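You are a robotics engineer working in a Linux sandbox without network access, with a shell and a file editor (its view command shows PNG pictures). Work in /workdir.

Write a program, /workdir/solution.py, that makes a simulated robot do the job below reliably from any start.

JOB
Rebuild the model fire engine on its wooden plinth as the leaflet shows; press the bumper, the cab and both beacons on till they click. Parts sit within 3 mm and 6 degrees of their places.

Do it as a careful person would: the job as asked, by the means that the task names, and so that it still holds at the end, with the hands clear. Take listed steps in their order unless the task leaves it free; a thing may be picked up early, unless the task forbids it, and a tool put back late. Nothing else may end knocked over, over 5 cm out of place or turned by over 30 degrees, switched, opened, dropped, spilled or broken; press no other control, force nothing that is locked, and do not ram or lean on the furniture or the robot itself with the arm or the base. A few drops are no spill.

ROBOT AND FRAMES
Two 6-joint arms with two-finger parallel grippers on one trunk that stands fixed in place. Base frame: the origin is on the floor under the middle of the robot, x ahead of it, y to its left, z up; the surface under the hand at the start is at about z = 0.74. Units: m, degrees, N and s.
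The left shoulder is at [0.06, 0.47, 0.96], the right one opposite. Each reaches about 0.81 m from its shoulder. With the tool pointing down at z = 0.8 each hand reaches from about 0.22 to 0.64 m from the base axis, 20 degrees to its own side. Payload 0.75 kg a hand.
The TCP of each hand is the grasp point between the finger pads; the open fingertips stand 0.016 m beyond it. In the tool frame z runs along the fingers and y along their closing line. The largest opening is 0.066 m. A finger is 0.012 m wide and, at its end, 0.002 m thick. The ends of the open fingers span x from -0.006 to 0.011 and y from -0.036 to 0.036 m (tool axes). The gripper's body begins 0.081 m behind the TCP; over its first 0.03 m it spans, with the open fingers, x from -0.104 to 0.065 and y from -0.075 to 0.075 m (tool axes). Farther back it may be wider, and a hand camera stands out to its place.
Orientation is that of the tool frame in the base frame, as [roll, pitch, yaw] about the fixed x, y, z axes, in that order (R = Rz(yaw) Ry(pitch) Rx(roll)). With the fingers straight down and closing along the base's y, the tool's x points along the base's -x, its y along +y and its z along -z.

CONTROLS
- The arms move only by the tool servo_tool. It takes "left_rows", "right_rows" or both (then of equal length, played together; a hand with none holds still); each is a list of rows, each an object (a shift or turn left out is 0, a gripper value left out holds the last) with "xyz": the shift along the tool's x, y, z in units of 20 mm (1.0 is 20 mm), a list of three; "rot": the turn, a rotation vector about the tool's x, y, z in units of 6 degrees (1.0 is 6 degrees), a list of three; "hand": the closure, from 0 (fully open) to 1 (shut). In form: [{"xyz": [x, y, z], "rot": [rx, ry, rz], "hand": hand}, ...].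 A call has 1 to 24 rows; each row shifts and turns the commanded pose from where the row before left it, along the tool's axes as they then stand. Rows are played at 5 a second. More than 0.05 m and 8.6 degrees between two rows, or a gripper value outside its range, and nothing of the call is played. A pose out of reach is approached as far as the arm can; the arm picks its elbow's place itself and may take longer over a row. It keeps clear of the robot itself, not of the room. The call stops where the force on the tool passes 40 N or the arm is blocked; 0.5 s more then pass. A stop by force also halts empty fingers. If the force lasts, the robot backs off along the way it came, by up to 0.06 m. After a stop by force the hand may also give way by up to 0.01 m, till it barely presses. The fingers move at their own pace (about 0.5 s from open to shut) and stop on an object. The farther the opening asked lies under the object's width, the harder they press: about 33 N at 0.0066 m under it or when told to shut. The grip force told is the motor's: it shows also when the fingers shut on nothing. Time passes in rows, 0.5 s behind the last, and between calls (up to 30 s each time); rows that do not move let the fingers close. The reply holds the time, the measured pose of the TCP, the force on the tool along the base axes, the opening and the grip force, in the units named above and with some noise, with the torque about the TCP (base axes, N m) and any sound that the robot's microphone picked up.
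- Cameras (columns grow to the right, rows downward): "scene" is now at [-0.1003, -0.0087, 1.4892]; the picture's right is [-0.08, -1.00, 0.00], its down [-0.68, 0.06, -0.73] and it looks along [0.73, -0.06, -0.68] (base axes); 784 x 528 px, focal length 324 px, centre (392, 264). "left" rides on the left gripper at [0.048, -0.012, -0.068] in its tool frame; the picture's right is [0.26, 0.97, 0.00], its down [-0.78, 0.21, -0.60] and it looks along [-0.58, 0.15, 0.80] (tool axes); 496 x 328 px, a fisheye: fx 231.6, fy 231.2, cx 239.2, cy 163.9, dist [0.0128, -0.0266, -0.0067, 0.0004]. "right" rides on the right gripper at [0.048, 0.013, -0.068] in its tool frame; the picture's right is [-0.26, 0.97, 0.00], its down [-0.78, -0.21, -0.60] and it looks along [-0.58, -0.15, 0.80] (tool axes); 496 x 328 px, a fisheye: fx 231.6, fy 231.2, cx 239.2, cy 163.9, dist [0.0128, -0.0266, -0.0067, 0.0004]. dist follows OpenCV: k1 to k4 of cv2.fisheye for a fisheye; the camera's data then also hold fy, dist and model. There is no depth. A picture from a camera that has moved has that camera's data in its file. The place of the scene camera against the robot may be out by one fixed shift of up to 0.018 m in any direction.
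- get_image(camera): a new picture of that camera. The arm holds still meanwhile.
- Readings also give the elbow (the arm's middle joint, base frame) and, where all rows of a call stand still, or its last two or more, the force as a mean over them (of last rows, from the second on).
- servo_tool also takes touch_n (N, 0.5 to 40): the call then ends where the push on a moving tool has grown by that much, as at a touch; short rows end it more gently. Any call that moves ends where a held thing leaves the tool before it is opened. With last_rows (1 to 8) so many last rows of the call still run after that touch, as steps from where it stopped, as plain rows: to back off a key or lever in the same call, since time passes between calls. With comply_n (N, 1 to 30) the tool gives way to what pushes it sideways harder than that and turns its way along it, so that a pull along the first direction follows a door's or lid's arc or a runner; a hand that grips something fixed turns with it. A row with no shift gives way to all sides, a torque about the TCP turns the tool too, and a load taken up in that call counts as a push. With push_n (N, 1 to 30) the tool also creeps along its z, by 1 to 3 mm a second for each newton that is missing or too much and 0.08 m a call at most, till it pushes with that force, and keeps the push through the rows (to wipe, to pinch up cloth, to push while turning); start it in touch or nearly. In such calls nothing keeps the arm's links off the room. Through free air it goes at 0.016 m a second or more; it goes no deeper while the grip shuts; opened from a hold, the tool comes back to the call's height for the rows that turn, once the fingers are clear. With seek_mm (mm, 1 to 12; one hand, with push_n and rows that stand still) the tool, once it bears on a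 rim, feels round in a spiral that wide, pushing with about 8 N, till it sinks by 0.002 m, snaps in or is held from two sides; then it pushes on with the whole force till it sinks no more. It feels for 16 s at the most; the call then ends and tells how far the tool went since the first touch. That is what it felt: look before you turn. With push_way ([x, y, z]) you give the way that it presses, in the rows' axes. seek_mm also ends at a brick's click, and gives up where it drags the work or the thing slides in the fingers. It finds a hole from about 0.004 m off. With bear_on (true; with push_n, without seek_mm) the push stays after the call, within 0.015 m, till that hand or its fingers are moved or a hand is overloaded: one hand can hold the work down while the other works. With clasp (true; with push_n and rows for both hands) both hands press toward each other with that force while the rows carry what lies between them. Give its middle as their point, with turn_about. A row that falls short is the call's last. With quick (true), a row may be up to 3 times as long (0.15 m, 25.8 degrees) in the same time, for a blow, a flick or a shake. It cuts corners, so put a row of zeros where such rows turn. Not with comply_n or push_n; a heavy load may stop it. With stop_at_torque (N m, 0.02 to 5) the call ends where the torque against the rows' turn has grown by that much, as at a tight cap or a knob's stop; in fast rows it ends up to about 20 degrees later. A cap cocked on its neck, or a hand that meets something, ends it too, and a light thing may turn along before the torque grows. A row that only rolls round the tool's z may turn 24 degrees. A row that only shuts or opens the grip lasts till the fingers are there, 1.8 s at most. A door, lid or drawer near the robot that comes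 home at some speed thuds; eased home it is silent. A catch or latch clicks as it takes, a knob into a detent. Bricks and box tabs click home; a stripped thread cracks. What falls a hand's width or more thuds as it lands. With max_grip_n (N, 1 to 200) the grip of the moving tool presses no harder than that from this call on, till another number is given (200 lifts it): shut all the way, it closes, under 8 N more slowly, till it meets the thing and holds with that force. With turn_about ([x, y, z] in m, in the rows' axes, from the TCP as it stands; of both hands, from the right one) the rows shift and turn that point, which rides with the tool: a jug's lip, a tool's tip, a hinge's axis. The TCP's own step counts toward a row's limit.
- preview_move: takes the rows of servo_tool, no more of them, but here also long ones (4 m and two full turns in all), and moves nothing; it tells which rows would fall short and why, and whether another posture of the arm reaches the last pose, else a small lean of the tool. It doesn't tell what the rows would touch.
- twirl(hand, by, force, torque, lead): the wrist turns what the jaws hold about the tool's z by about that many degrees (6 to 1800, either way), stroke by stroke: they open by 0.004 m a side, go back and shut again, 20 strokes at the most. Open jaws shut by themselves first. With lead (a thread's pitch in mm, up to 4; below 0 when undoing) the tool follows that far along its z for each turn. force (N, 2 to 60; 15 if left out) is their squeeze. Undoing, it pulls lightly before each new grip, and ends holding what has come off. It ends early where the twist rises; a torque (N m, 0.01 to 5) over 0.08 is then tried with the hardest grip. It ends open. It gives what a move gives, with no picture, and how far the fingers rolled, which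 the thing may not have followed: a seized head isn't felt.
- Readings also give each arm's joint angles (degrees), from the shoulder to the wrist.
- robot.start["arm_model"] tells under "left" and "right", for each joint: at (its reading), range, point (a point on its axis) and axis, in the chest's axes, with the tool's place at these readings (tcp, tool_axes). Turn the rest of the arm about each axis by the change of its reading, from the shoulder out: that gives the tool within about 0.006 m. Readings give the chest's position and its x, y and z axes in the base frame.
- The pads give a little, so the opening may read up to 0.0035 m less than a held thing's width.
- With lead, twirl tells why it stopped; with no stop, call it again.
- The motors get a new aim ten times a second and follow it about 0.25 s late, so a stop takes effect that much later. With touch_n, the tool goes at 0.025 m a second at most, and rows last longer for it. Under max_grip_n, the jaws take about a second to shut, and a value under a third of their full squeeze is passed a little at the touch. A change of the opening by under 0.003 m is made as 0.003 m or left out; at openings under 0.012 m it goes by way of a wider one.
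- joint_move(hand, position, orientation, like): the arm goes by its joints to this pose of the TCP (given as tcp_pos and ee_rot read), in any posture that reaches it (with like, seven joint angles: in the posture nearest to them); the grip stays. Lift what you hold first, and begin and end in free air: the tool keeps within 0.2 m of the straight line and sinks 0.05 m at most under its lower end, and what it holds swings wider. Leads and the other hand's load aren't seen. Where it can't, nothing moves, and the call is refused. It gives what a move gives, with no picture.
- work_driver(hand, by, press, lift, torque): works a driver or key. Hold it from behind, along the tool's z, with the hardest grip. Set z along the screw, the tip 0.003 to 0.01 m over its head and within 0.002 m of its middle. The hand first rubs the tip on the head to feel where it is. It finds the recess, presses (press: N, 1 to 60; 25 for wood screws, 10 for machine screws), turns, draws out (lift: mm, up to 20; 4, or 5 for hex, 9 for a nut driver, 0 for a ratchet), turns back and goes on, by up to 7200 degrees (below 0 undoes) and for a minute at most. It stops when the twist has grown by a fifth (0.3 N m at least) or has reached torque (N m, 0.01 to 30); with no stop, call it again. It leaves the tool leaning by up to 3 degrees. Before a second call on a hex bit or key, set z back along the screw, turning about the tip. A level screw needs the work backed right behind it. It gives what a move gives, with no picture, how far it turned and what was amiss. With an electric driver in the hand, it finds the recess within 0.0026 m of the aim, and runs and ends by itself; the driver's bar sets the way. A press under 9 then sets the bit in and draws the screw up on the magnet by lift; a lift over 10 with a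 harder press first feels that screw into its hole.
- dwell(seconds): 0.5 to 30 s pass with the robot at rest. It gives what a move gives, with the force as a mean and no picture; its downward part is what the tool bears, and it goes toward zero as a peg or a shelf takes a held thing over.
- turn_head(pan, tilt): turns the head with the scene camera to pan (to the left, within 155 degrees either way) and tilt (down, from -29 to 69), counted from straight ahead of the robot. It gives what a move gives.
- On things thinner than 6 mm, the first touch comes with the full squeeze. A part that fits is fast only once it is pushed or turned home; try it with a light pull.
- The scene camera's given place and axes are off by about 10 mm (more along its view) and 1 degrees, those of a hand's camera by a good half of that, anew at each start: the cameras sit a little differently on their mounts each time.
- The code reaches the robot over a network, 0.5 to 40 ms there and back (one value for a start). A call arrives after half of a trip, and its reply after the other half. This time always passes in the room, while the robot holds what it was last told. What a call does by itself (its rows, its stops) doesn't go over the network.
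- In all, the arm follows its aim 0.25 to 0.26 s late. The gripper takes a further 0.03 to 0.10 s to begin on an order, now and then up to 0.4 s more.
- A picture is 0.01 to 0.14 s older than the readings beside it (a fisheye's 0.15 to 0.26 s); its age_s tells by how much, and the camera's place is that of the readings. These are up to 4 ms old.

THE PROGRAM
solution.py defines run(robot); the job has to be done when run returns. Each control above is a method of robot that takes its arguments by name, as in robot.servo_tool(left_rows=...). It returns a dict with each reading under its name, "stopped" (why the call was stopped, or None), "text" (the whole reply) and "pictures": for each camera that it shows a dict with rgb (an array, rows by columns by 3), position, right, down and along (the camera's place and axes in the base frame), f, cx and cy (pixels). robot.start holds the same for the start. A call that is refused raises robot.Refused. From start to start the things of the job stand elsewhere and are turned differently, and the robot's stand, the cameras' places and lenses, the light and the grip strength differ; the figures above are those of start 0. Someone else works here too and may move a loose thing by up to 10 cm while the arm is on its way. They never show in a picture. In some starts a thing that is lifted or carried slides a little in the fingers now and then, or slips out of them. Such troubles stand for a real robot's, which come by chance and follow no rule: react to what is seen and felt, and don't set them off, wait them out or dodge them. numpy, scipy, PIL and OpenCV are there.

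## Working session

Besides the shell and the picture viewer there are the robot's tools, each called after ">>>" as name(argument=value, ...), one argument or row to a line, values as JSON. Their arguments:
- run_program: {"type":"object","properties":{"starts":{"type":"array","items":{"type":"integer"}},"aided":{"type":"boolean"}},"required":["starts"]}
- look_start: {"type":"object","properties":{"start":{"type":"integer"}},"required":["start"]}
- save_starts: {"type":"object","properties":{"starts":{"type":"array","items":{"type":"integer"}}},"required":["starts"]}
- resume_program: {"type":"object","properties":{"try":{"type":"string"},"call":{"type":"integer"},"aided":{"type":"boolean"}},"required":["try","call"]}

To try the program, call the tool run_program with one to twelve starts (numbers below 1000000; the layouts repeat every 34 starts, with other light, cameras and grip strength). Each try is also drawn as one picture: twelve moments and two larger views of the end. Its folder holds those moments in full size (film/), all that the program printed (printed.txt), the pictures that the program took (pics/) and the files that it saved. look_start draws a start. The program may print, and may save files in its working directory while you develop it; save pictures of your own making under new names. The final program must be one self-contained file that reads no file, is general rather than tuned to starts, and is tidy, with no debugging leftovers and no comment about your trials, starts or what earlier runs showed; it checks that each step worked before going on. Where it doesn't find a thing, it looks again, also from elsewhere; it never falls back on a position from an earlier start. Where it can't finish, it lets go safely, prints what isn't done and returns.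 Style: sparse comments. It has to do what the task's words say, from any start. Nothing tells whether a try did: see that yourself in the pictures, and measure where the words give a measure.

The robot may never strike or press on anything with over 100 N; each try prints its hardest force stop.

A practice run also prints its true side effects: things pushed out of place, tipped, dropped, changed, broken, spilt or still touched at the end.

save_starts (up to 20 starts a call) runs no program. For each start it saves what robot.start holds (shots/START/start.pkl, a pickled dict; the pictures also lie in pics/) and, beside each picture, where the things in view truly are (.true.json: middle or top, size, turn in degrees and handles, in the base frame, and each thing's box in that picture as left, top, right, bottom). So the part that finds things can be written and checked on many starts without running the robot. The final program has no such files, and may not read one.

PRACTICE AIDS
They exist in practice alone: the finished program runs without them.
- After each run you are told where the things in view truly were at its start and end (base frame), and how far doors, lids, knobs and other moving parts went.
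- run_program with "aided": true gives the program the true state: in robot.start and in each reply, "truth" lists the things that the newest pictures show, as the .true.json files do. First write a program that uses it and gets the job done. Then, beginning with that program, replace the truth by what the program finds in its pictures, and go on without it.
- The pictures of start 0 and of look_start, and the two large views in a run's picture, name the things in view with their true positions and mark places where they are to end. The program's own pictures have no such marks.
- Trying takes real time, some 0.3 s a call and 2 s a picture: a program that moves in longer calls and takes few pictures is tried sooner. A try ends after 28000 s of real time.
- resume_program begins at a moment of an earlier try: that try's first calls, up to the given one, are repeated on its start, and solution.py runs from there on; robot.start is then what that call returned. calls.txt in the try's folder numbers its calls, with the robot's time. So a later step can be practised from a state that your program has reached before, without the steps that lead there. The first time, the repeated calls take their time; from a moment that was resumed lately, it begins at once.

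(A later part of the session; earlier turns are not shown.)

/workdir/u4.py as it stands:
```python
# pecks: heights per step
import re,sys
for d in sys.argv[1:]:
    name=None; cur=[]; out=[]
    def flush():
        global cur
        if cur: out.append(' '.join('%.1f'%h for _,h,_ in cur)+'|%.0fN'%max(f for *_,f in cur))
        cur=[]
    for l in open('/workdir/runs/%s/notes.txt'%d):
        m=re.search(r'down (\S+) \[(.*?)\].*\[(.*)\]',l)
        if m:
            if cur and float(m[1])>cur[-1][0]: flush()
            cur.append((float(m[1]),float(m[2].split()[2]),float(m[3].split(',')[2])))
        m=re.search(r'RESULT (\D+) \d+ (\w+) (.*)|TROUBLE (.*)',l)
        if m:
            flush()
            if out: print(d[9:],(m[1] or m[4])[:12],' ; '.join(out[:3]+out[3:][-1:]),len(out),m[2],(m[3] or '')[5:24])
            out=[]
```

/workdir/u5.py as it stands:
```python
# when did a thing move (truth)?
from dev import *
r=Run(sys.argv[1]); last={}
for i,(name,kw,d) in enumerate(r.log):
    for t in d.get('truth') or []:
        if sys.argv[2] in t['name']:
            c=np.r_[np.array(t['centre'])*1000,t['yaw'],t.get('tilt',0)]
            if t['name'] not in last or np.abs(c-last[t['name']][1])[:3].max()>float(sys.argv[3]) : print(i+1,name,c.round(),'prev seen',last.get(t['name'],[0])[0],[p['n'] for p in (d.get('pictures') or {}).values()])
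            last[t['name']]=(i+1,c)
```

```bash
cd /workdir && python3 u4.py 019_start69 019_start70 019_start71 | cut -c1-200; grep -E 'find|found|PLAN|TROUBLE|RESULT|SITS|PRESS|>>|gripped|astray|held|likeness' runs/019_start72/notes.txt | cut -c1-220 | head -90
```

```text
69 bumper 7.7 4.9 5.0 5.2 5.0 4.8 4.6|12N 1 True  [-0.5 -0.4  1.6] y
69 panel 8.7 4.6 2.5 2.0 1.7 -0.3|4N 1 True  [-0.4 -1.2  0.5] y
69 siren 5.2 4.8 3.7 1.6 1.1 -0.5|8N 1 True  [-0.3 -1.   0.8] y
69 bell 6.7 9.2 4.2 3.8 4.2 4.2 3.6|8N 1 True  [-1.7 -0.4  0.8] y
69 interior 6.0 4.6 4.6 6.4 3.5 2.5 1.4 0.1|6N 1 True  [ 0.1 -0.1  0.4] y
69 cab 37.9 33.6 33.9 30.4 25.9 27.1 27.9 26.3 21.6 21.9 19.6 20.8 19.2 19.1 19.3|4N ; 21.1 20.0 18.3 17.1 14.6 14.6 12.1 11.3 7.9 5.8 3.9 5.7 4.8 2.6 1.4 1.4|6N 2 True  [-0.  -1.3  1. ] y
69 beacon 7.4 6.0 5.3 4.9 4.6 4.5 1.0|7N 1 True  [-0.  -0.6  1.5] y
69 beacon 8.5 4.7 3.0 3.4 1.7 0.7 -0.4|6N 1 True  [-31.9  -0.4   0.6
69 cover 7.7 6.8 7.1 5.9 5.9 5.8|8N ; 11.1 9.8 6.3 6.2 6.0 5.8|9N ; 11.5 5.6 5.4 1.7 1.6 1.7 1.9 1.8|4N 3 True  [-0.2  0.6  0.1] y
69 cradle 8.2 6.6 5.9 4.0 1.1 0.4|4N 1 True  [0.3 0.3 0.3] yaw 
69 ladder 10.2 11.9 9.7 7.1 6.2 6.1|4N ; 6.3 5.9 5.2 5.3 5.2 5.2 0.4|6N 2 True  [-0.4 -0.   0.2] y
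69 locker 9.2 8.1 5.8 5.8 5.6 5.5 5.4|13N ; 7.6 7.6 7.3 7.2 7.1|7N ; 9.4 6.4 6.6 6.2 6.1 6.3|10N ; 8.3 7.9 3.5 3.2 3.1 1.2 0.1|5N 4 True  [ 0.1 -0.2  0.3] y
69 turret 8.9 6.7 5.1 4.6 1.3 0.1|4N 1 True  [ 0.8  0.3 -0.5] y
69 main boom 11.5 10.9 11.0 9.7 8.4 1.9 2.8 2.9 1.2 0.2|6N 1 True  [0.4 1.  0.1] yaw 
69 basket boom 10.6 5.3 5.5 5.2 4.6 1.2 1.3 1.1|8N 1 True  [0.5 1.  1. ] yaw 
69 basket 9.0 5.9 4.8 4.9 1.2 1.2 1.2|6N 1 True  [0.3 0.5 1. ] yaw 
70 bumper 9.2 5.5 5.3 4.2 3.8 1.3 1.3 1.3|9N 1 True  [-0.3 -0.   1.5] y
70 panel 8.1 4.2 3.9 0.9 0.8 0.5|3N 1 True  [-0.6 -0.3  0.5] y
70 siren 6.1 4.3 3.7 -0.7|5N 1 True  [-0.3 -0.9  0.7] y
70 bell 5.7 5.6 4.9 3.5 -0.2|4N 1 True  [-0.5 -0.5  0.9] y
70 interior 9.8 7.0 5.8 3.8 3.8 3.7 3.0 2.9|11N 1 True  [-0.6 -0.1  0.4] y
70 cab 35.4 33.1 30.9 29.9 28.2 27.1 25.5 24.9 21.7 21.5 17.2 17.5 17.1 15.7 13.9 11.9 11.4 9.7 8.1 4.4 4.0 4.2 4.0 3.6 3.5|11N 1 True  [ 0.6 -0.5  4. ] y
70 beacon 7.8 4.9 4.5 3.0 1.0 1.2 0.9|5N 1 True  [ 0.5 -0.7  1.6] y
70 beacon 7.6 5.8 4.3 2.5 2.5 2.3 2.1|6N 1 True  [-32.1  -0.5   0.6
70 cover 6.5 7.4 6.7 4.9 2.6 1.0 0.4|4N 1 True  [-0.5  0.3  0.1] y
70 cradle 7.8 5.4 5.7 5.5 5.2 5.1 -0.0|12N 1 True  [-0.5  0.2  0.3] y
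70 ladder 7.4 5.3 5.3 4.8 0.7 0.3|5N 1 True  [-0.1  0.3  0.1] y
70 locker 8.3 5.6 5.5 4.6 0.2|4N 1 True  [-0.4  0.4  0.3] y
70 turret 10.1 7.7 5.7 5.1 1.7 1.0 1.0 0.4|9N 1 True  [ 0.9 -0.1 -0.5] y
70 main boom 13.1 12.4 10.1 9.1 8.2 4.0 3.3 3.5 0.4|3N 1 True  [-0.3 -0.1  0.1] y
70 basket boom 6.7 6.7 5.5 4.0 1.5 1.0 1.0 1.0|8N 1 True  [0.  0.9 0.9] yaw 
70 basket 8.9 6.9 4.5 3.9 1.5 1.4 1.4|3N 1 True  [-0.2  0.3  1. ] y
71 bumper 7.3 6.9 5.4 5.4 1.4 0.9 0.9 1.0|6N 1 True  [-0.5 -0.4  1.5] y
71 panel 8.5 6.3 6.5 6.6 6.4|10N ; 5.5 4.3 3.3 2.5 1.3 0.3|4N 2 True  [-0.4 -0.3  0.4] y
71 siren 7.0 7.0 6.8 6.9 6.4|12N ; 7.0 6.9 5.5 1.8 1.2 1.1 1.0|10N 2 True  [-0.4 -0.9  1. ] y
71 bell 8.0 6.7 6.8 6.1 6.1 6.0|12N ; 6.8 6.3 6.3 3.1 1.5 1.4 0.2|9N 2 True  [-0.9  0.2  0.9] y
71 interior 8.7 7.5 6.6 3.7 1.2 0.3|4N 1 True  [-0.3 -0.4  0.5] y
71 cab 34.1 32.1 31.1 28.7 24.6 26.0 26.9 19.6 22.6 22.7 18.2 17.9 18.1 14.2 11.9 12.0 11.7 8.6 6.6 7.0 5.0 2.7 2.2 1.9 2.2|4N 1 True  [-0.3 -0.6  1.1] y
71 beacon 7.5 7.4 3.0 2.2 2.1 2.2 1.8|12N 1 True  [-84.8  50.  -89.3
71 beacon 6.9 5.8 3.5 1.9 1.8 1.6 1.4|6N 1 True  [-0.  -0.5  1.7] y
71 cover 8.1 7.3 6.5 6.3 6.0 5.6|11N ; 10.6 6.8 3.8 3.5 1.9 0.2|6N 2 True  [-0.2 -0.1  0.1] y
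71 cradle 10.6 8.8 6.7 3.9 1.4 0.3|4N 1 True  [-0.3  0.6  0.3] y
71 ladder 9.2 8.0 5.9 5.0 1.8 0.4|6N 1 True  [-0.1  0.7 -0. ] y
71 locker 9.4 7.9 6.7 3.9 2.8 0.5 0.4|3N 1 True  [-0.3  0.7  0.3] y
71 turret 9.2 9.0 6.4 3.5 0.9 0.9 0.4|9N 1 True  [ 0.2  0.4 -0.7] y
71 main boom 14.1 10.1 9.7 9.6 8.7 3.0 2.5 2.1 0.9 0.8 0.4|13N 1 True  [1.  0.3 0. ] yaw 
71 basket boom 10.1 8.5 7.5 5.2 4.9 3.5 2.1 1.6|5N 1 True  [0.6 0.3 0.9] yaw 
71 basket 8.1 7.0 3.1 2.3 2.3 0.9 0.8|8N 1 True  [0.  0.8 0.8] yaw 
[78] find 20 1 of 1 []
[78]    found chassis [ 76. -41.  36.] 1.49 0.84 
[78]    find took 1 s
[78] find 20 16 of 16 [('cover', ([-28., 125.,  13.]), (1.67), (0.12)), ('turret', ([ -97., -170.,   17.]), (1.61), (1.36)), ('locker', ([ 299., -307.,   -1.]), (1.61), (0.2)), ('cradle', ([-118., -246.,   19.]), (1.3), 
[109] find 29 16 of 16 [('cover', ([-28., 125.,  13.]), (1.58), (0.11)), ('beacon', ([-154.,  196.,    7.]), (1.54), (0.35)), ('siren', ([190., 282.,  -2.]), (0.86), (0.23))]
[119] find 32 16 of 16 [('cover', ([-28., 125.,  13.]), (1.72), (0.13)), ('siren', ([190., 282.,  -2.]), (0.8), (0.21))]
[125] find 34 16 of 16 [('siren', ([184., 282.,   2.]), (0.93), (0.07))]
[129] find 35 15 of 16 []
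[132] find 36 15 of 16 []
[136] find 37 15 of 16 []
[140] find 38 15 of 16 []
[145] find 39 15 of 16 []
[148] find 40 15 of 16 []
[154] find 41 15 of 16 []
[161] find 42 15 of 16 []
[165] find 43 15 of 16 []
[168] find 44 15 of 16 []
[171] find 45 15 of 16 []
[177] find 46 15 of 16 []
[181] find 47 15 of 16 []
[185] find 48 15 of 16 []
[188] find 49 15 of 16 []
[193] find 50 15 of 16 []
[199] find 51 15 of 16 []
[203] find 52 15 of 16 []
[206] find 53 15 of 16 []
[209] find 54 15 of 16 []
[212] find 55 15 of 16 []
[212]    found cover [-28. 125.  13.] 1.72 0.13 TRUTH [ 0.7 -0.3  0.3] yaw -0 tilt 0/0
[212]    find took 153 s
[212] PLAN bumper right cost 8.1 width 3.1 opening 32.0 [158.36 -50.42   8.67] -> False False [ 0.13  0.14 -0.98]
[217]    likeness 1.51
[234]    gripped 2.2 29.1
[236]    held 61 1.31 -0.07 -0.26 0.33 3.59 0.86 0.78
[239]    astray -0.28 -0.16 3.14 0.55 3.53 1.10 [-2.04  0.05  3.35]
[240]    >> servo_tool stopped in row 4 (right hand): the held thing left the tool; the commanded pose is now the measured one []
[241] TROUBLE bumper the bumper slipped out
[242] find 0 0 of 1 []
[247] find 1 1 of 1 [('bumper', ([140., -87.,   9.]), (1.29), (0.14))]
[252] find 2 1 of 1 [('bumper', ([141., -85.,   9.]), (1.12), (0.17))]
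[255] find 3 1 of 1 [('bumper', ([141., -85.,   9.]), (1.07), (0.16))]
[259] find 4 1 of 1 []
[259]    found bumper [140. -86.   9.] 1.02 0.13 TRUTH [ 5.3 -0.6  2.6] yaw -178 tilt 90/0
[259]    find took 5 s
[259] PLAN bumper right cost 6.3 width 20.7 opening 36.7 [140.29 -85.73   8.67] -> False False [ 0.13 -0.   -0.99]
[262]    likeness 0.41
[262] TROUBLE bumper the bumper isn't where it was
[263] find 0 0 of 1 []
[267] find 1 1 of 1 [('bumper', ([141., -87.,   9.]), (1.19), (0.14))]
[272] find 2 1 of 1 [('bumper', ([141., -85.,   9.]), (1.05), (0.15))]
[275] find 3 1 of 1 [('bumper', ([141., -85.,   9.]), (1.03), (0.14))]
[279] find 4 1 of 1 []
[279]    found bumper [140. -85.   9.] 0.99 0.13 TRUTH [ 6.  -1.6  2.6] yaw -179 tilt 90/0
[279]    find took 6 s
[279] PLAN bumper right cost 9.2 width 20.7 opening 36.7 [139.6  -84.75   8.68] -> False False [ 0.13 -0.   -0.99]
[282]    likeness 0.35
[282] TROUBLE bumper the bumper isn't where it was
[283] find 0 0 of 1 []
[287] find 1 1 of 1 [('bumper', ([141., -87.,   9.]), (1.25), (0.21))]
[292] find 2 1 of 1 [('bumper', ([141., -85.,   9.]), (1.1), (0.15))]
[295] find 3 1 of 1 [('bumper', ([141., -85.,   9.]), (1.09), (0.16))]
[299] find 4 1 of 1 []
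[299]    found bumper [140. -85.   9.] 1.03 0.13 TRUTH [ 5.2 -1.2  2.6] yaw -177 tilt 90/0
[299]    find took 5 s
[299] PLAN bumper right cost 10.4 width 3.6 opening 11.6 [140.44 -85.14   8.67] -> False False [-0.  0. -1.]
[303]    likeness 1.14
[327] TROUBLE bumper the fingers don't get down round the bumper
[329] PLAN bumper right cost 11.8 width 20.7 opening 36.7 [138.77 -85.96   8.67] -> False False [ 0.13  0.   -0.99]
[333]    likeness 0.37
[333] TROUBLE bumper the bumper isn't where it was
[334] find 0 0 of 1 []
[338] find 1 1 of 1 [('bumper', ([143., -86.,   9.]), (1.14), (0.14))]
[342] find 2 0 of 1 []
[346] find 3 1 of 1 []
[346]    found bumper [144. -86.   9.] 1.00 0.10 TRUTH [3.3 1.2 2.6] yaw 179 tilt 90/0
[346]    find took 4 s
[346] PLAN bumper right cost 8.8 width 20.7 opening 36.7 [144.25 -85.53   8.68] -> False False [ 0.13  0.   -0.99]
[351]    likeness 0.83
[376] TROUBLE bumper the fingers don't get down round the bumper
[378] PLAN bumper right cost 10.5 width 8.9 opening 32.0 [143.14 -85.37   8.68] -> False False [ 0.    0.3  -0.95]
[382]    likeness 0.72
[395]    gripped 0.7 0.0
[396] TROUBLE bumper the grip on the bumper missed
[398] find 0 0 of 1 []
[402] find 1 1 of 1 [('bumper', ([148., -72.,   9.]), (0.96), (0.05))]
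[407] find 2 1 of 1 [('bumper', ([148., -72.,   9.]), (0.84), (0.09))]
[410] find 3 1 of 1 []
[410]    found bumper [149. -70.   9.] 0.81 0.11 TRUTH [ 3.9 -1.4  2.6] yaw -180 tilt 90/0
[410]    find took 4 s
[410] PLAN bumper right cost 9.4 width 6.1 opening 14.1 [148.61 -69.81   8.68] -> False False [-0.06  0.38 -0.92]
```

View /workdir/runs/019_start72/film.png

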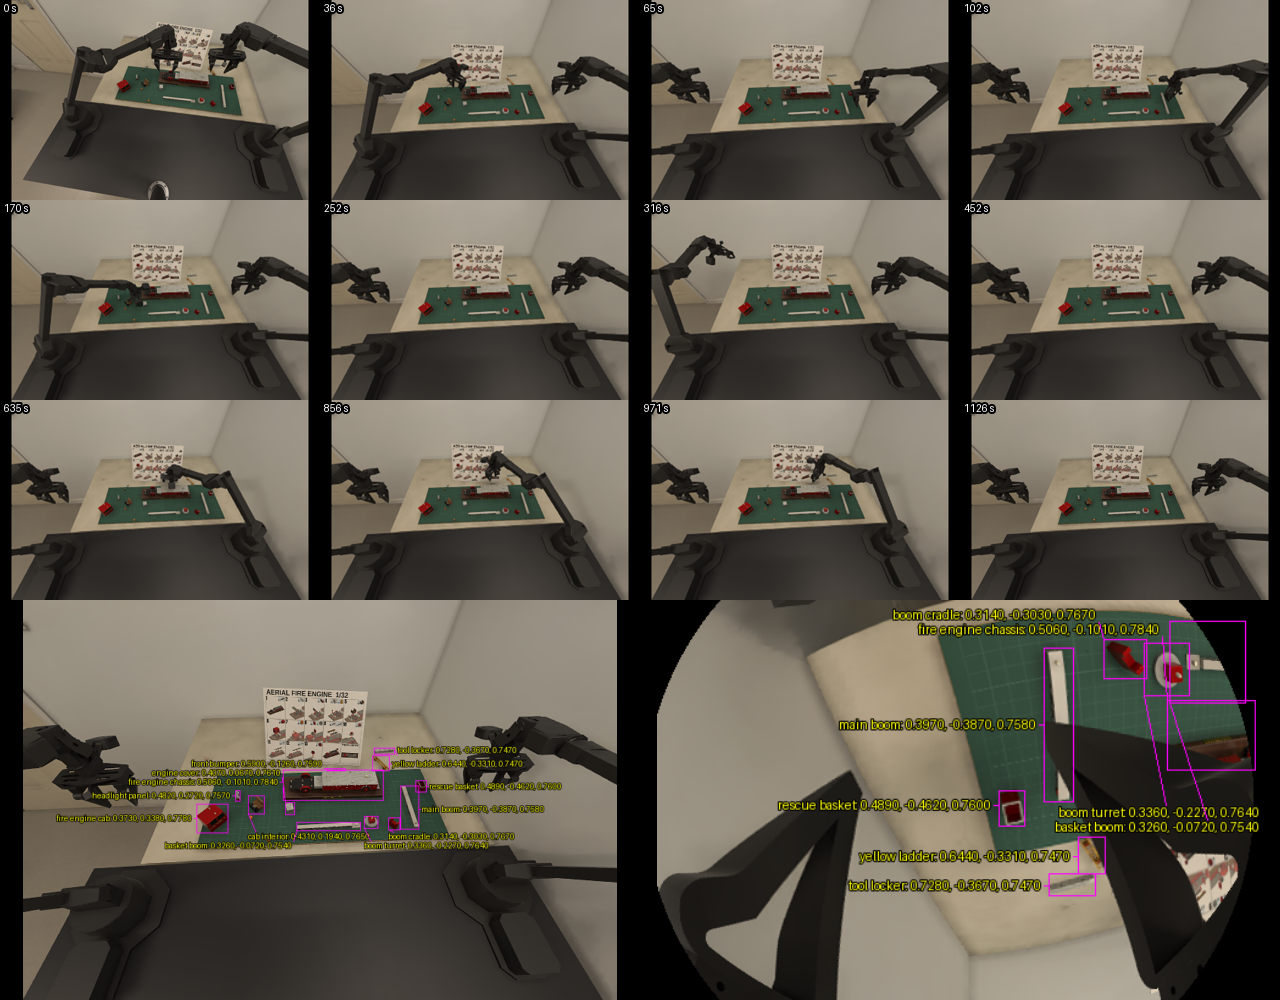

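```bash
cd /workdir && sed -n '/^\[212\] PLAN/,/^\[242\]/p' runs/019_start72/notes.txt | cut -c1-200; cat t10.py | head -40; python3 u5.py 019_start72 'fire engine chassis' 0.5 | tail -8; python3 u5.py 019_start72 'front bumper' 1 | tail -12
```

```text
[212] PLAN bumper right cost 8.1 width 3.1 opening 32.0 [158.36 -50.42   8.67] -> False False [ 0.13  0.14 -0.98]
[217]    locate 59 0.12 0.24 -0.00 -0.00 -0.00 0.17 share 0.67 TRUTH [-0.2 -0.  -0.4] yaw -1 tilt 0/0
[217]    likeness 1.51
[223]    locate 60 0.02 0.00 -0.00 -0.00 -0.00 0.14 share 0.67 TRUTH [-0.2 -0.  -0.4] yaw -1 tilt 0/0
[232]    settle True 7 [ 0.14 -0.32  2.99] -> [-0.16 -0.75 -0.02] [-0.3   0.    0.09] trim [ 0.    0.05 -0.32  0.    0.12 -0.01]
[234]    gripped 2.2 29.1
[236]    held 61 1.31 -0.07 -0.26 0.33 3.59 0.86 0.78
[239]    follow 0 match 0.85/0.85 share 0.75/0.75
[239]    in hand 62 0.05 -0.02 -0.02 0.03 0.05 0.04 width 2.2 TRUTH [-0.1 -0.2  1.1] yaw 0 tilt 1/3
[239]    astray -0.28 -0.16 3.14 0.55 3.53 1.10 [-2.04  0.05  3.35]
[240]    >> servo_tool stopped in row 4 (right hand): the held thing left the tool; the commanded pose is now the measured one []
[241] TROUBLE bumper the bumper slipped out
[242] CKPT bumper
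# crops round a kind's estimated pose: t10.py kind run:n[:r] ...
from dev import *
ims=[]; H=int(os.environ.get('H',32)); runs={}
for a in sys.argv[2:]:
    d,n=a.split(':')[:2]; n=int(n); d=d.replace('_','_start'); r=runs[d]=runs.get(d) or Run(d); x=r.shots[n]; pic=r.pic(n,False); k=KINDS[sys.argv[1]]
    Ts=[T for kk,T in r.shots[n]['things'] if kk==k.name] or [T for m in r.shots if m>n for kk,T in r.shots[m]['things'] if kk==k.name]
    c=pic.project(apply(Ts[0],k.shape.middle)); sc=200//H
    im=r.show(n,sc,only=() if a.count(':')>1 else (k.name,)); c=(c*sc).astype(int); im=np.pad(im,((200,200),(200,200),(0,0)))
    ims.append(im[c[1]+200-H*sc:c[1]+200+H*sc,c[0]+200-H*sc:c[0]+200+H*sc])
ims+=[0*ims[0]]*(-len(ims)%4)
cv2.imwrite('v/a.png',np.vstack([np.hstack(ims[i:i+4]) for i in range(0,len(ims),4)])[:,:,::-1])
1 joint_move [ 509. -100.  784.  -91.    0.] prev seen 0 []
438 servo_tool [ 506. -101.  784.  -91.    0.] prev seen 437 []
1 joint_move [ 591. -110.  756.  178.    0.] prev seen 0 []
234 servo_tool [ 592. -110.  758.  178.    1.] prev seen 233 []
237 servo_tool [ 592. -111.  782.  178.    1.] prev seen 236 []
240 servo_tool [ 578. -146.  759.  180.   90.] prev seen 239 []
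395 servo_tool [ 585. -131.  759.  178.   90.] prev seen 394 []
424 servo_tool [ 588. -131.  761.  177.   76.] prev seen 423 []
426 servo_tool [ 586. -130.  760.  175.   85.] prev seen 425 []
459 servo_tool [ 590. -127.  760.  178.   80.] prev seen 458 []
```

```bash
cd /workdir && cat src/i_plan.py src/f_find.py
```

```text
# Choosing hands, grasps and places to regrip

DETOUR = 5.0


class Plan:
    """One transfer: the part is taken at 'spin' of its pose and set down at 'goal', its seat or a spot on the mat."""

    def __init__(self, cost, arm, grasp, width, opening, spin=np.eye(4), goal=None, final=False):
        self.cost, self.arm, self.grasp, self.width, self.opening = cost, arm, grasp, width, opening
        self.spin, self.goal, self.final = spin, goal, final


def backed(tool, by):
    """The tool drawn up and off what lies between its fingers."""
    return pose(tool[:3, 3] + by * unit(UP - tool[2, 1] * tool[:3, 1]), tool[:3, :3])


def hold_strains(arm, tools):
    steep = (tools[..., 2, 2] < -0.5) & (np.abs(tools[..., 2, 1]) < 0.5)
    strains = np.full(steep.shape, np.inf)
    if steep.any():
        tools = tools[steep]
        glance = np.arccos(0.58 * tools[:, 2, 0] - 0.81 * tools[:, 2, 2]) / DEG
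        strains[steep] = ((arm.strain(tools) + arm.strain(tools + pose(UP * 35) - np.eye(4))) / 2
                          + (np.maximum(glance - 50, 0) / 20) ** 2)
    return strains


def crowding(scene, thing, T, grasp, opening, least):
    """A cost for how near the hand comes to other things on its way down to this grasp."""
    tool, gap = T @ grasp, np.inf
    for dz in (0, 10, 24, 50):
        hand = backed(tool, dz)
        gap = min(gap, scene.hand_gap(hand, opening, [thing], 5) - min(dz / 10, 2))
        if gap < least or dz < 20 and min(gap_between(BODY, hand, thing.shape, T, 8) - 4, *(
                gap_between(FINGER, F, thing.shape, T, 8) for F in finger_poses(hand, opening))) < min(least, 0.8):
            return np.inf
    return 0.3 * max(3 - gap, 0) ** 2


def best_opening(scene, thing, T, grasp, width, margin=None):
    """The cost of the room that the hand has at this grasp, and how wide to open. Setting down needs only a margin."""
    found = (np.inf, OPEN)
    if scene.gap(BODY, T @ grasp, [thing], 5) < 4 + min(margin or 0, 0):
        return found
    for penalty, opening, least in [(0, width + 5, margin)] if margin else [
            (0, max(width + 16, 32), 1.2), (0.7, width + 8, 1.0), (2, width + 5, 0.4)]:
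        if penalty < found[0] and opening < OPEN + 8:
            opening = min(opening, OPEN)
            found = min(found, (penalty + crowding(scene, thing, T, grasp, opening, least), opening))
    return found


def cheapest(costs, check, effort):
    """The index with the least cost once check(index) has added its (cost, opening), that cost and that opening."""
    costs, openings = costs.copy(), {}
    while len(openings) < effort and costs.min() < np.inf:
        index = np.unravel_index(costs.argmin(), costs.shape)
        if index in openings:
            return index, costs[index], openings[index]
        extra, openings[index] = check(*index)
        costs[index] += extra
    return None


def free_spots(scene, thing, count):
    """Places on the mat with room around them, well apart."""
    spots = np.array([(x, y, 5) for x in range(-120, 121, 20) for y in range(-380, 381, 20)], float)
    room = (BOARD + 25 - np.abs(spots[:, :2])).min(1)
    for other in scene.things[1:]:
        if other is not thing:
            room = np.minimum(room, other.shape.distance(apply(inv(other.T), spots), 80))
    chosen = []
    for k in range(count):
        chosen.append(spots[(room - k % 2 * 0.4 * np.abs(spots[:, 1] - scene.midline)).argmax()])
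        room = np.where(np.linalg.norm(spots - chosen[-1], axis=1) < 200 / count ** 0.5, -1e3, room)
    return chosen


def waypoints(scene, thing, count):
    """Poses in which a part may be set down on the mat to be taken anew."""
    kind, shape, poses = thing.kind, thing.shape, []
    for spot, R in itertools.product(free_spots(scene, thing, count), kind.rests):
        if R[2, 2] > 0.9 or thing.T[2, 2] < 0.7 and R[2, 2] > -0.7:
            for yaw in np.arange(0, 360 / (len(kind.spins) if R[2, 2] > 0.9 else 1), 20) * DEG:
                T = pose([*spot[:2], np.abs(R[2]) @ shape.size / 2], rz(yaw) @ R) @ pose(-shape.middle)
                if (np.abs(apply(T, shape.corners)[:, :2]) < BOARD).all():
                    poses.append(T)
    return poses


def reachable_seat(arms, scene, thing, seat):
    """The seat, tipped toward the robot if no hand can hold the part there upright."""
    kind = thing.kind
    for tip in (0, 4, 8, 12):
        T = nudge(seat, np.array([0, 0, 0.2 * tip, 0, -tip * DEG, 0]))
        costs = np.array([hold_strains(arm, (T @ kind.spins)[:, None] @ kind.grasps) for arm in arms])
        if cheapest(costs, lambda a, s, g: best_opening(scene, thing, T @ kind.spins[s], kind.grasps[g], kind.widths[g], 0.2), 300):
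            return T
    return None


def unwanted(arms, grasps, T, shunned):
    """A cost for grasps that are like those that have failed on this part."""
    costs = np.zeros((len(arms), len(grasps)))
    for arm, tool in shunned:
        costs[arms.index(arm)] += 3.0 * (np.abs(T @ grasps - tool)[:, :3, :3].max((1, 2)) < 0.3)
    return costs


def plan_fetch(arms, scene, thing, shunned=()):
    """A slanted hold on a part that no hand can take squarely, or None."""
    grasps, widths, costs = thing.kind.slanted()
    costs = costs + unwanted(arms, grasps, thing.T, shunned) + [hold_strains(arm, thing.T @ grasps) for arm in arms]
    found = cheapest(costs, lambda a, g: best_opening(scene, thing, thing.T, grasps[g], widths[g]), 12000)
    if found:
        (a, g), cost, opening = found
        return Plan(cost, arms[a], grasps[g], widths[g], opening)


def plan_transfer(arms, scene, thing, seat, shunned=(), holder=None, direct=True, spots=6):
    """The first transfer of the easiest way to bring a part to its seat, or None.

    Every hold starts with its strain as its cost, and is checked for room only when the best way uses it.
    """
    kind, stops = thing.kind, [thing.T, seat] + waypoints(scene, thing, spots)
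    grasps, widths, ranks, openings = kind.grasps, kind.widths, kind.ranks, {}
    if thing.T[2, 2] < 0.7:
        grasps, widths, ranks = np.r_[grasps, grasps @ pose((0, 0, -3.5))], np.r_[widths, widths], np.r_[ranks, ranks + 2]
    if holder:
        grasps, widths, ranks = np.r_[grasps, [inv(holder.load.place)]], np.r_[widths, holder.load.width], np.r_[ranks, 0]
    costs = np.array([[hold_strains(arm, (T @ kind.spins)[:, None] @ grasps) for arm in arms] for T in stops])
    costs[1] += 0.5 * costs[1] + 0.5 * ranks
    costs[0] += 0.3 * ranks + np.stack([unwanted(arms, grasps, thing.T @ spin, shunned) for spin in kind.spins], 1)
    costs[2:] *= 0.6
    if holder:
        hold = (0, arms.index(holder), 0, len(grasps) - 1)
        costs[0], costs[hold], openings[hold] = np.inf, 0, OPEN
    lying = np.array([40 if T[2, 2] < 0.7 else 80 if holder else np.inf for T in stops[2:]])
    best = costs.min(2)
    while len(openings) < 900:
        first, second = ((best[end] + best[1:]).reshape(len(stops) - 1, -1) for end in (0, 1))
        total = first.min(1) + np.r_[0 if direct else np.inf, np.minimum(second[1:].min(1), lying) + DETOUR]
        k = int(total.argmin())
        if total[k] == np.inf:
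            break
        (a, g), (b, h) = (divmod(int(leg[k].argmin()), len(grasps)) for leg in (first, second))
        holds = [(0, a, g), (k + 1, a, g)] + [(1, b, h), (k + 1, b, h)] * bool(k and second[k].min() < np.inf)
        holds = [(stop, i, int(costs[stop, i, :, j].argmin()), j) for stop, i, j in holds]
        unchecked = sorted(hold for hold in holds if hold not in openings)
        if not unchecked:
            return Plan(total[k], arms[a], grasps[g], widths[g], openings[holds[0]],
                        kind.spins[holds[0][2]], stops[k + 1] @ kind.spins[holds[1][2]], k == 0)
        stop, _, spin, g = hold = unchecked[0]
        T = stops[stop] @ kind.spins[spin]
        if stop > 1 and scene.gap(thing.shape, T, [thing, scene.board], 8) < 7:
            costs[stop] = np.inf
        else:
            margins = (-3, -0.5) if holder and g == len(grasps) - 1 else (None, 0.2)
            extra, openings[hold] = best_opening(scene, thing, T, grasps[g], widths[g], margins[stop == 1])
            costs[hold] += extra
        best[stop] = costs[stop].min(1)
    return plan_transfer(arms, scene, thing, seat, shunned, holder, direct, 24) if spots < 24 and best[0].min() < np.inf else None


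# Telling the parts from the table

# How each paint looks beside the mat, in shade and in light: log red / green, log blue / green, log brightness.
LOOKS = {
    RED: [(1.3, 0.0, -0.75, 0.5, 0.1, 0.35), (2.0, 0.08, -0.45, 0.45, 0.1, 0.3)],
    AMBER: [(0.95, -1.0, -0.2, 0.3, 0.45, 0.25), (0.82, -0.7, 0.3, 0.2, 0.3, 0.25)],
    YELLOW: [(0.55, -0.9, -0.3, 0.2, 0.35, 0.3), (0.52, -0.55, 0.35, 0.15, 0.25, 0.3)],
    BRASS: [(0.1, -0.7, -0.65, 0.18, 0.35, 0.35), (0.47, -0.5, 0.05, 0.12, 0.3, 0.35)],
    CHROME: [(0.1, 0.02, -0.3, 0.15, 0.04, 0.3), (0.34, 0.09, 0.45, 0.04, 0.035, 0.35)],
    GREY: [(0.3, 0.06, -0.05, 0.07, 0.03, 0.3), (0.35, 0.1, 0.75, 0.025, 0.02, 0.2)],
    WHITE: [(0.28, 0.03, 0.05, 0.08, 0.03, 0.3), (0.37, 0.08, 0.92, 0.025, 0.02, 0.12)],
    CREAM: [(0.39, 0.0, 0.35, 0.07, 0.05, 0.3), (0.42, -0.05, 0.82, 0.03, 0.035, 0.15)],
    BLACK: [(0.35, 0.07, -0.8, 0.15, 0.06, 0.35), (0.37, 0.12, -0.35, 0.04, 0.04, 0.2)],
    SEAT: [(0.62, -0.18, -0.35, 0.12, 0.08, 0.3), (0.61, -0.14, 0.09, 0.05, 0.05, 0.2)],
    WOOD: [(0.45, -0.1, -0.8, 0.15, 0.12, 0.3), (0.58, 0.0, -0.2, 0.07, 0.04, 0.25)],
    GLASS: [(0.5, 0.0, -0.8, 0.4, 0.15, 0.4), (1.1, 0.0, -0.7, 0.5, 0.15, 0.4)],
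    MAT: [(0.0, 0.0, -0.25, 0.035, 0.025, 0.2), (0.01, 0.0, 0.03, 0.04, 0.02, 0.12)],
    TOP: [(0.395, 0.015, 0.55, 0.022, 0.018, 0.2), (0.39, 0.03, 0.8, 0.018, 0.013, 0.1)],
}
FIELD = np.array([[-184.0, -530], [400, 530]])
ANY, CELL = MAT, 2.0


def ground(xy):
    return np.where((np.abs(xy[..., :2]) < BOARD).all(-1), 0.0, TABLE)


def tints(pic):
    log = np.log(blur(pic.rgb, 0.8) + 10)
    return np.stack([log[..., 0] - log[..., 1], log[..., 2] - log[..., 1], log.mean(2)], 2)


def likelihood(paint, colour):
    looks = np.array(LOOKS[paint], np.float32)
    return sum((1 + (((colour - m[:3]) / m[3:]) ** 2).sum(-1) / 6) ** -4.5 / m[3:].prod() for m in looks)


def paint_evidence(pic):
    """For each pixel, from -1 to 1, how much more it looks like each paint (last: any) than like the bare table."""
    colour = (tints(pic) - pic.mat).astype(np.float32)
    on_board, on_table = pic.on_level(pic.pixels), pic.on_level(pic.pixels, TABLE)
    board = (np.abs(on_board[..., :2]) < BOARD).all(2)
    table = ~board & (np.abs(on_table[..., :2]) > BOARD).any(2) & ((on_table[..., :2] > FIELD[0]) & (on_table[..., :2] < FIELD[1])).all(2)
    board, table = grown(board, -2) & pic.free, grown(table, -2) & pic.free
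    inner = grown(table, -2).astype(np.float32)

    def smoothed(image, sigma):
        return blur(image * inner[..., None], sigma) / (blur(inner, sigma)[..., None] + 1e-6)

    evidence = np.zeros((*board.shape, ANY + 1), np.float16)
    for region, paint in ((board, MAT), (table, TOP)):
        c, detail = colour[region], 0.0
        if paint == TOP and len(c) > 2000:
            c = c - np.clip(np.median(c, 0) - LOOKS[TOP][1][:3], -0.04, 0.04)
            detail = smoothed(np.abs(smoothed(colour, 0.6) - smoothed(colour, 3)), 1.2)[region]
            detail = np.linalg.norm(detail / (np.median(detail, 0) + [0.001, 0.001, 0.004]), axis=1, keepdims=True)
            detail = np.clip(3 * (detail - 2.5), 0, 8) * inner[region, None]
        likely = np.stack([likelihood(p, c) for p in range(ANY)], 1)
        best = likely.max(1, keepdims=True)
        thing = np.tanh((np.log((0.3 * best + 0.3) / likelihood(paint, c)[:, None]) + detail) / 4)
        match = np.c_[np.sqrt(likely / best), np.ones(len(c))]
        evidence[region] = np.where(thing > 0, thing * (0.15 + 0.85 * match), thing)
    return evidence


def evidence_at(pic, points, paints):
    uv = np.rint(pic.project(points)).astype(int)
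    u, v = np.clip(uv[..., 0], 0, pic.free.shape[1] - 1), np.clip(uv[..., 1], 0, pic.free.shape[0] - 1)
    return pic.evidence[v, u, paints].astype(np.float32) * pic.free[v, u]


def sharpness(pic, points):
    """How much a picture counts at these points: more the nearer and the steeper."""
    sight = pic.T[:3, 3] - points
    distance = np.linalg.norm(sight, axis=-1)
    return np.minimum(200 / distance, 1.5) ** 2 * np.clip(sight[..., 2] / distance, 0, 1)


def plan_view(pictures):
    """A map of the table: its cells, the evidence of a thing on each, and how well each was seen."""
    xy = np.stack(np.meshgrid(*(np.arange(*FIELD[:, j], CELL) for j in (0, 1)), indexing="ij"), 2)
    cells = np.dstack([xy, ground(xy) + 5])
    total, seen = np.zeros((2, *xy.shape[:2]))
    for pic in pictures:
        evidence = evidence_at(pic, cells, ANY)
        weight = sharpness(pic, cells) * (evidence != 0)
        total, seen = total + weight * evidence, seen + weight
    return cells, total / (seen + 0.1), seen


def blobs(pictures):
    """The cells of each patch of the table on which something lies."""
    cells, evidence, _ = plan_view(pictures)
    count, labels = cv2.connectedComponents(grown(blur(evidence, 0.7) > 0.2, 1).astype(np.uint8))
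    return [cells[labels == k] for k in range(1, count) if np.maximum(evidence[labels == k], 0).sum() * CELL ** 2 > 25]


def best_views(pictures, points, most=4):
    worth = [(sharpness(pic, points) * pic.shows(pic.project(points))).mean() for pic in pictures]
    return [pictures[i] for i in np.argsort(worth)[::-1][:most] if worth[i] > 0.15 * max(worth)]


def search(kind, pictures, centre, reach):
    """Tries every rest, turn and shift of a part near the centre. Gives the peaks, best first, as (score, pose)."""
    shape, level = kind.shape, float(ground(centre))
    cell = CELL if shape.radius < 25 else 2 * CELL
    n = int(reach / cell)
    side = n + int((2 * shape.radius + 10) / cell)
    steps = np.arange(-side, side + 1) * cell
    flat = np.stack(np.meshgrid(centre[0] + steps, centre[1] + steps, level + 8, indexing="ij"), 3)[:, :, 0]
    paints, views = kind.paints, []
    for pic in pictures:
        maps = np.zeros((ANY, len(steps), len(steps)), np.float32)
        maps[paints] = evidence_at(pic, flat[None], paints[:, None, None]) * sharpness(pic, np.r_[centre, level])
        views.append((pic.T[:3, 3], np.lib.stride_tricks.sliding_window_view(maps, (2 * n + 1,) * 2, (1, 2))))
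    peaks = []
    for R in kind.rests:
        fold = len(kind.spins) if abs(R[2, 2]) > 0.9 else 1
        count = int(np.ceil(max(0.7 * shape.radius, 16) / fold))
        tries = []
        for yaw in np.arange(count) * 2 * np.pi / fold / count:
            T = pose([*centre, level + np.abs(R[2]) @ shape.size / 2], rz(yaw) @ R) @ pose(-shape.middle)
            scores = 0
            for eye, windows in views:
                points, paint, area = shape.aspect((eye - T[:3, 3]) @ T[:3, :3], 80)
                d = apply(T, points) - eye
                xy = eye[:2] - centre + d[:, :2] * ((level + 8 - eye[2]) / np.minimum(d[:, 2:], -1))
                i, j = np.rint(xy / cell + side - n).astype(int).clip(0, 2 * (side - n)).T
                scores = scores + area * windows[paint, i, j].sum(0)
            shift = (np.array(divmod(scores.argmax(), 2 * n + 1)) - n) * cell
            tries.append((scores.max(), pose([*shift, 0]) @ T))
        near = range(-max(count * fold // 12, 1), max(count * fold // 12, 1) + 1)
        peaks += [t for k, t in enumerate(tries) if t[0] >= max(tries[(k + d) % count][0] for d in near)]
    return sorted(peaks, key=lambda peak: -peak[0])


def colour_score(shape, poses, pictures):
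    """For poses that lie close together: the area that looks like the shape, less what doesn't, and the area in sight."""
    score = area = np.zeros(len(poses))
    for pic in pictures:
        points, paints, each = shape.aspect(apply(inv(poses[0]), pic.T[:3, 3]), 400)
        evidence = evidence_at(pic, np.array([apply(T, points) for T in poses]), paints)
        weight = each * sharpness(pic, apply(poses[0], shape.middle))
        score, area = score + weight * evidence.sum(1), area + weight * (evidence != 0).sum(1)
    return score, area


def red_match(shape, T, pictures):
    """How well the shape's red falls where the pictures are red."""
    rows = []
    for pic in pictures:
        points, paints, _ = shape.aspect(apply(inv(T), pic.T[:3, 3]), 400)
        uv = pic.project(apply(T, points))
        r, g, _ = sample(pic.smooth, uv).T
        weight = pic.shows(uv) * sharpness(pic, apply(T, shape.middle))
        rows.append(np.c_[paints == RED, np.maximum(r - 1.2 * g, 0) / (r + g + 20), weight + 1e-9])
    rows = np.vstack(rows)
    cov = np.cov(rows[:, :2].T, aweights=rows[:, 2]) + np.diag([0.005, 0.0003])
    return cov[0, 1] / np.sqrt(cov[0, 0] * cov[1, 1])


def climb(shape, T, pictures):
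    """Shifts and turns a lying shape to where its colours suit best."""
    for step in (4, 2, 1) if shape.radius > 25 else (1,):
        moves = step * np.vstack([np.zeros(6), *(s * np.diag([1, 1, 0, 0, 0, 1 / shape.radius])[[0, 1, 5]] for s in (1, -1))])
        for _ in range(6):
            tries = [nudge(T @ pose(shape.middle), move) @ pose(-shape.middle) for move in moves]
            best = colour_score(shape, tries, pictures)[0].argmax()
            T = tries[best]
            if best == 0:
                break
    return T
```

```bash
cd /workdir && H=66 python3 t10.py bumper 019_72:59 019_72:60 019_72:61 019_72:62 019_72:59:r 019_72:60:r 019_72:61:r 019_72:62:r; cat src/k_look.py
```

```text
# Looking round

# Views of the left half of the table: the spot looked at, the distance, the heading and the tilt.
SURVEY = [(-120, 370, 215, 0, 10), (40, 400, 215, 20, 15), (250, 400, 230, 0, 42), (270, 270, 240, -20, 45),
          (130, 300, 200, -30, 25), (90, 90, 260, -45, 25), (-60, 10, 230, -70, 35), (-110, 170, 200, -100, 10),
          (20, 210, 200, -60, 15), (-20, 300, 190, -40, 30)]
TALLEST = 62.0


class Bench:
    """The two arms and what they have seen."""

    def __init__(self, robot):
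        self.robot, self.scene = robot, Scene()
        self.arms = [Arm(robot, side, pose(), self.scene) for side in ("left", "right")]

    def get_bearings(self):
        """Takes the arms out of the head's view, and finds the board and what stands round it."""
        for arm in self.arms:
            arm.jump(inverse(arm.shoulder, raised(arm.reading, max(1000 - arm.reading[2, 3], 5)))[0])
            count = int(np.linalg.norm(offset(forward(arm.shoulder, arm.home), arm.reading)[:3]) / 30) + 2
            arm.parked = arm.play(np.linspace(arm.q, arm.home, count) - sag(arm.home))
        for pan, tilt in ((-4, 52), (10, 45), (-20, 45), (0, 62)):
            self.robot.turn_head(pan=pan, tilt=tilt)
            self.robot.dwell(seconds=0.5)
            self.overview = Picture(self.robot.get_image(camera="scene")["pictures"]["scene"])
            board = find_board(self.overview)
            if board is not None:
                break
        else:
            raise Trouble("the work board isn't in sight")
        for arm in self.arms:
            arm.cal = Calibration(arm.shoulder, arm.mount, inv(board))
        self.overview.T = inv(fit_board(self.overview, board)) @ self.overview.told
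        self.easel, self.scene.midline = Thing(EASEL, find_easel(self.overview)), inv(board)[1, 3]
        self.scene.things += [self.easel, Thing(WALL, pose()), Thing(FOOT, inv(board))]

    def park(self, but=None):
        for arm in self.arms:
            if arm is not but and not arm.parked:
                arm.travel(arm.tool_at(arm.home))
                arm.parked = True

    def survey(self):
        """Pictures of the whole table. They also tell how each arm truly stands and where its fingers are."""
        everything, self.scene.floor = [], TALLEST
        for arm in self.arms:
            self.park(but=arm)
            arm.grip(OPEN)
            pictures = []
            for x, y, distance, heading, tilt in SURVEY:
                _, tool = arm.vantage(np.array([x, arm.outward * y, 0]), distance, lambda headings, tilts: (
                    wrap(headings - arm.outward * heading * DEG) / 0.5) ** 2 + ((tilts - tilt * DEG) / 0.2) ** 2)
                if tool is not None and arm.route(arm.tool, tool):
                    arm.travel(tool)
                    pictures.append(arm.look())
            if arm.cal.sightings < 3:
                raise Trouble("the %s camera can't make out the board" % arm.side)
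            arm.grip(20)
            arm.fit_fingers(pictures[-4:] + [arm.look()])
            arm.grip(OPEN)
            pictures = [pic for pic in pictures if pic.sure or pic.sightings >= 3]
            for pic in pictures:
                arm.mask_fingers(pic)
            arm.appraise(*pictures)
            everything += pictures
        self.scene.floor = TABLE
        prior = spread(np.array([15, 15, 0.1]), np.array([0.1, 0.1, 4]))
        self.easel.T = self.scene.fit(self.easel, everything + [self.overview], prior, reaches=(9, 7, 5, 3, 2))[0]
        return everything

    def view(self, target, distance, tilt, earlier=(), floor=TABLE, across=(0, 0, 0)):
        """A new picture of the target, across this direction and unlike the earlier ones; None if no hand gets there."""
        def wish(headings, tilts):
            sight = np.c_[np.cos(headings) * np.sin(tilts), np.sin(headings) * np.sin(tilts), -np.cos(tilts)]
            return ((tilts - tilt * DEG) / 0.25) ** 2 + 12 * (sight @ across) ** 2 + sum(
                4 * np.exp(4 * (sight @ unit(target - pic.T[:3, 3]) - 1)) for pic in earlier)

        self.scene.floor = floor
        try:
            ways = [(*arm.vantage(target, distance, wish), arm) for arm in self.arms]
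            _, tool, arm = min(ways, key=lambda way: way[0] + 2 * way[2].parked + 5 * bool(way[2].load))
            if tool is None:
                return None
            self.park(but=arm)
            arm.travel(tool)
        finally:
            self.scene.floor = TABLE
        return arm.appraise(arm.look())

    def find(self, kinds, pictures, near=None):
        """Looks round till a part of each of these kinds is made out beyond doubt, and gives those found."""
        found, looked, pictures = [], [], list(pictures)

        def weights(xy):
            weight = np.where((xy[..., 0] < 340) & (np.abs(xy[..., 1]) < 480), 1.0, 0.1)
            if near is not None:
                weight = weight * (0.02 + np.exp(-((xy - near[:2]) ** 2).sum(-1) / 140 ** 2))
            for spot in looked:
                weight = weight * (1 - 0.9 * np.exp(-((xy - spot[:2]) ** 2).sum(-1) / 50 ** 2))
            return weight

        def sights(thing, distance=200, central=0.95):
            return [pic for pic in pictures if np.linalg.norm(pic.T[:3, 3] - thing.centre) < distance
                    and pic.shows(pic.project(thing.centre)) and pic.T[:3, 2] @ unit(thing.centre - pic.T[:3, 3]) > central]

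        for turns_left in range(24, -1, -1):
            found += self.scene.detect(Counter(kinds) - Counter(thing.kind for thing in found), pictures)
            doubtful = [thing for thing in found if len(sights(thing)) < 3 * thing.doubtful + (thing.lead < 0.08)
                        or len(sights(thing, 350, 0.7)) < 3]
            note("find", len(pictures), len(found), "of", len(kinds), [(t.kind.name, t.centre.round(), round(t.merit, 2), round(t.lead, 2)) for t in doubtful])
            if not turns_left or len(found) == len(kinds) and not doubtful:
                break
            views = [self.view(thing.centre, max(125, thing.shape.radius + 70), 42, sights(thing), across=thing.length)
                     for thing in sorted(doubtful, key=lambda thing: thing.centre[1])]
            if len(found) < len(kinds):
                target = self.scene.unseen(pictures, weights)
                earlier = [pic for pic in pictures if pic.shows(pic.project(target))][-2:]
                views.append(self.view(target, 200, 15, earlier, TALLEST))
                looked.append(target)
                note("   looked at", target)
            elif not any(views):
                break
            pictures += filter(None, views)
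            for thing in doubtful:
                found.remove(thing)
                self.scene.things.remove(thing)
        return found
```

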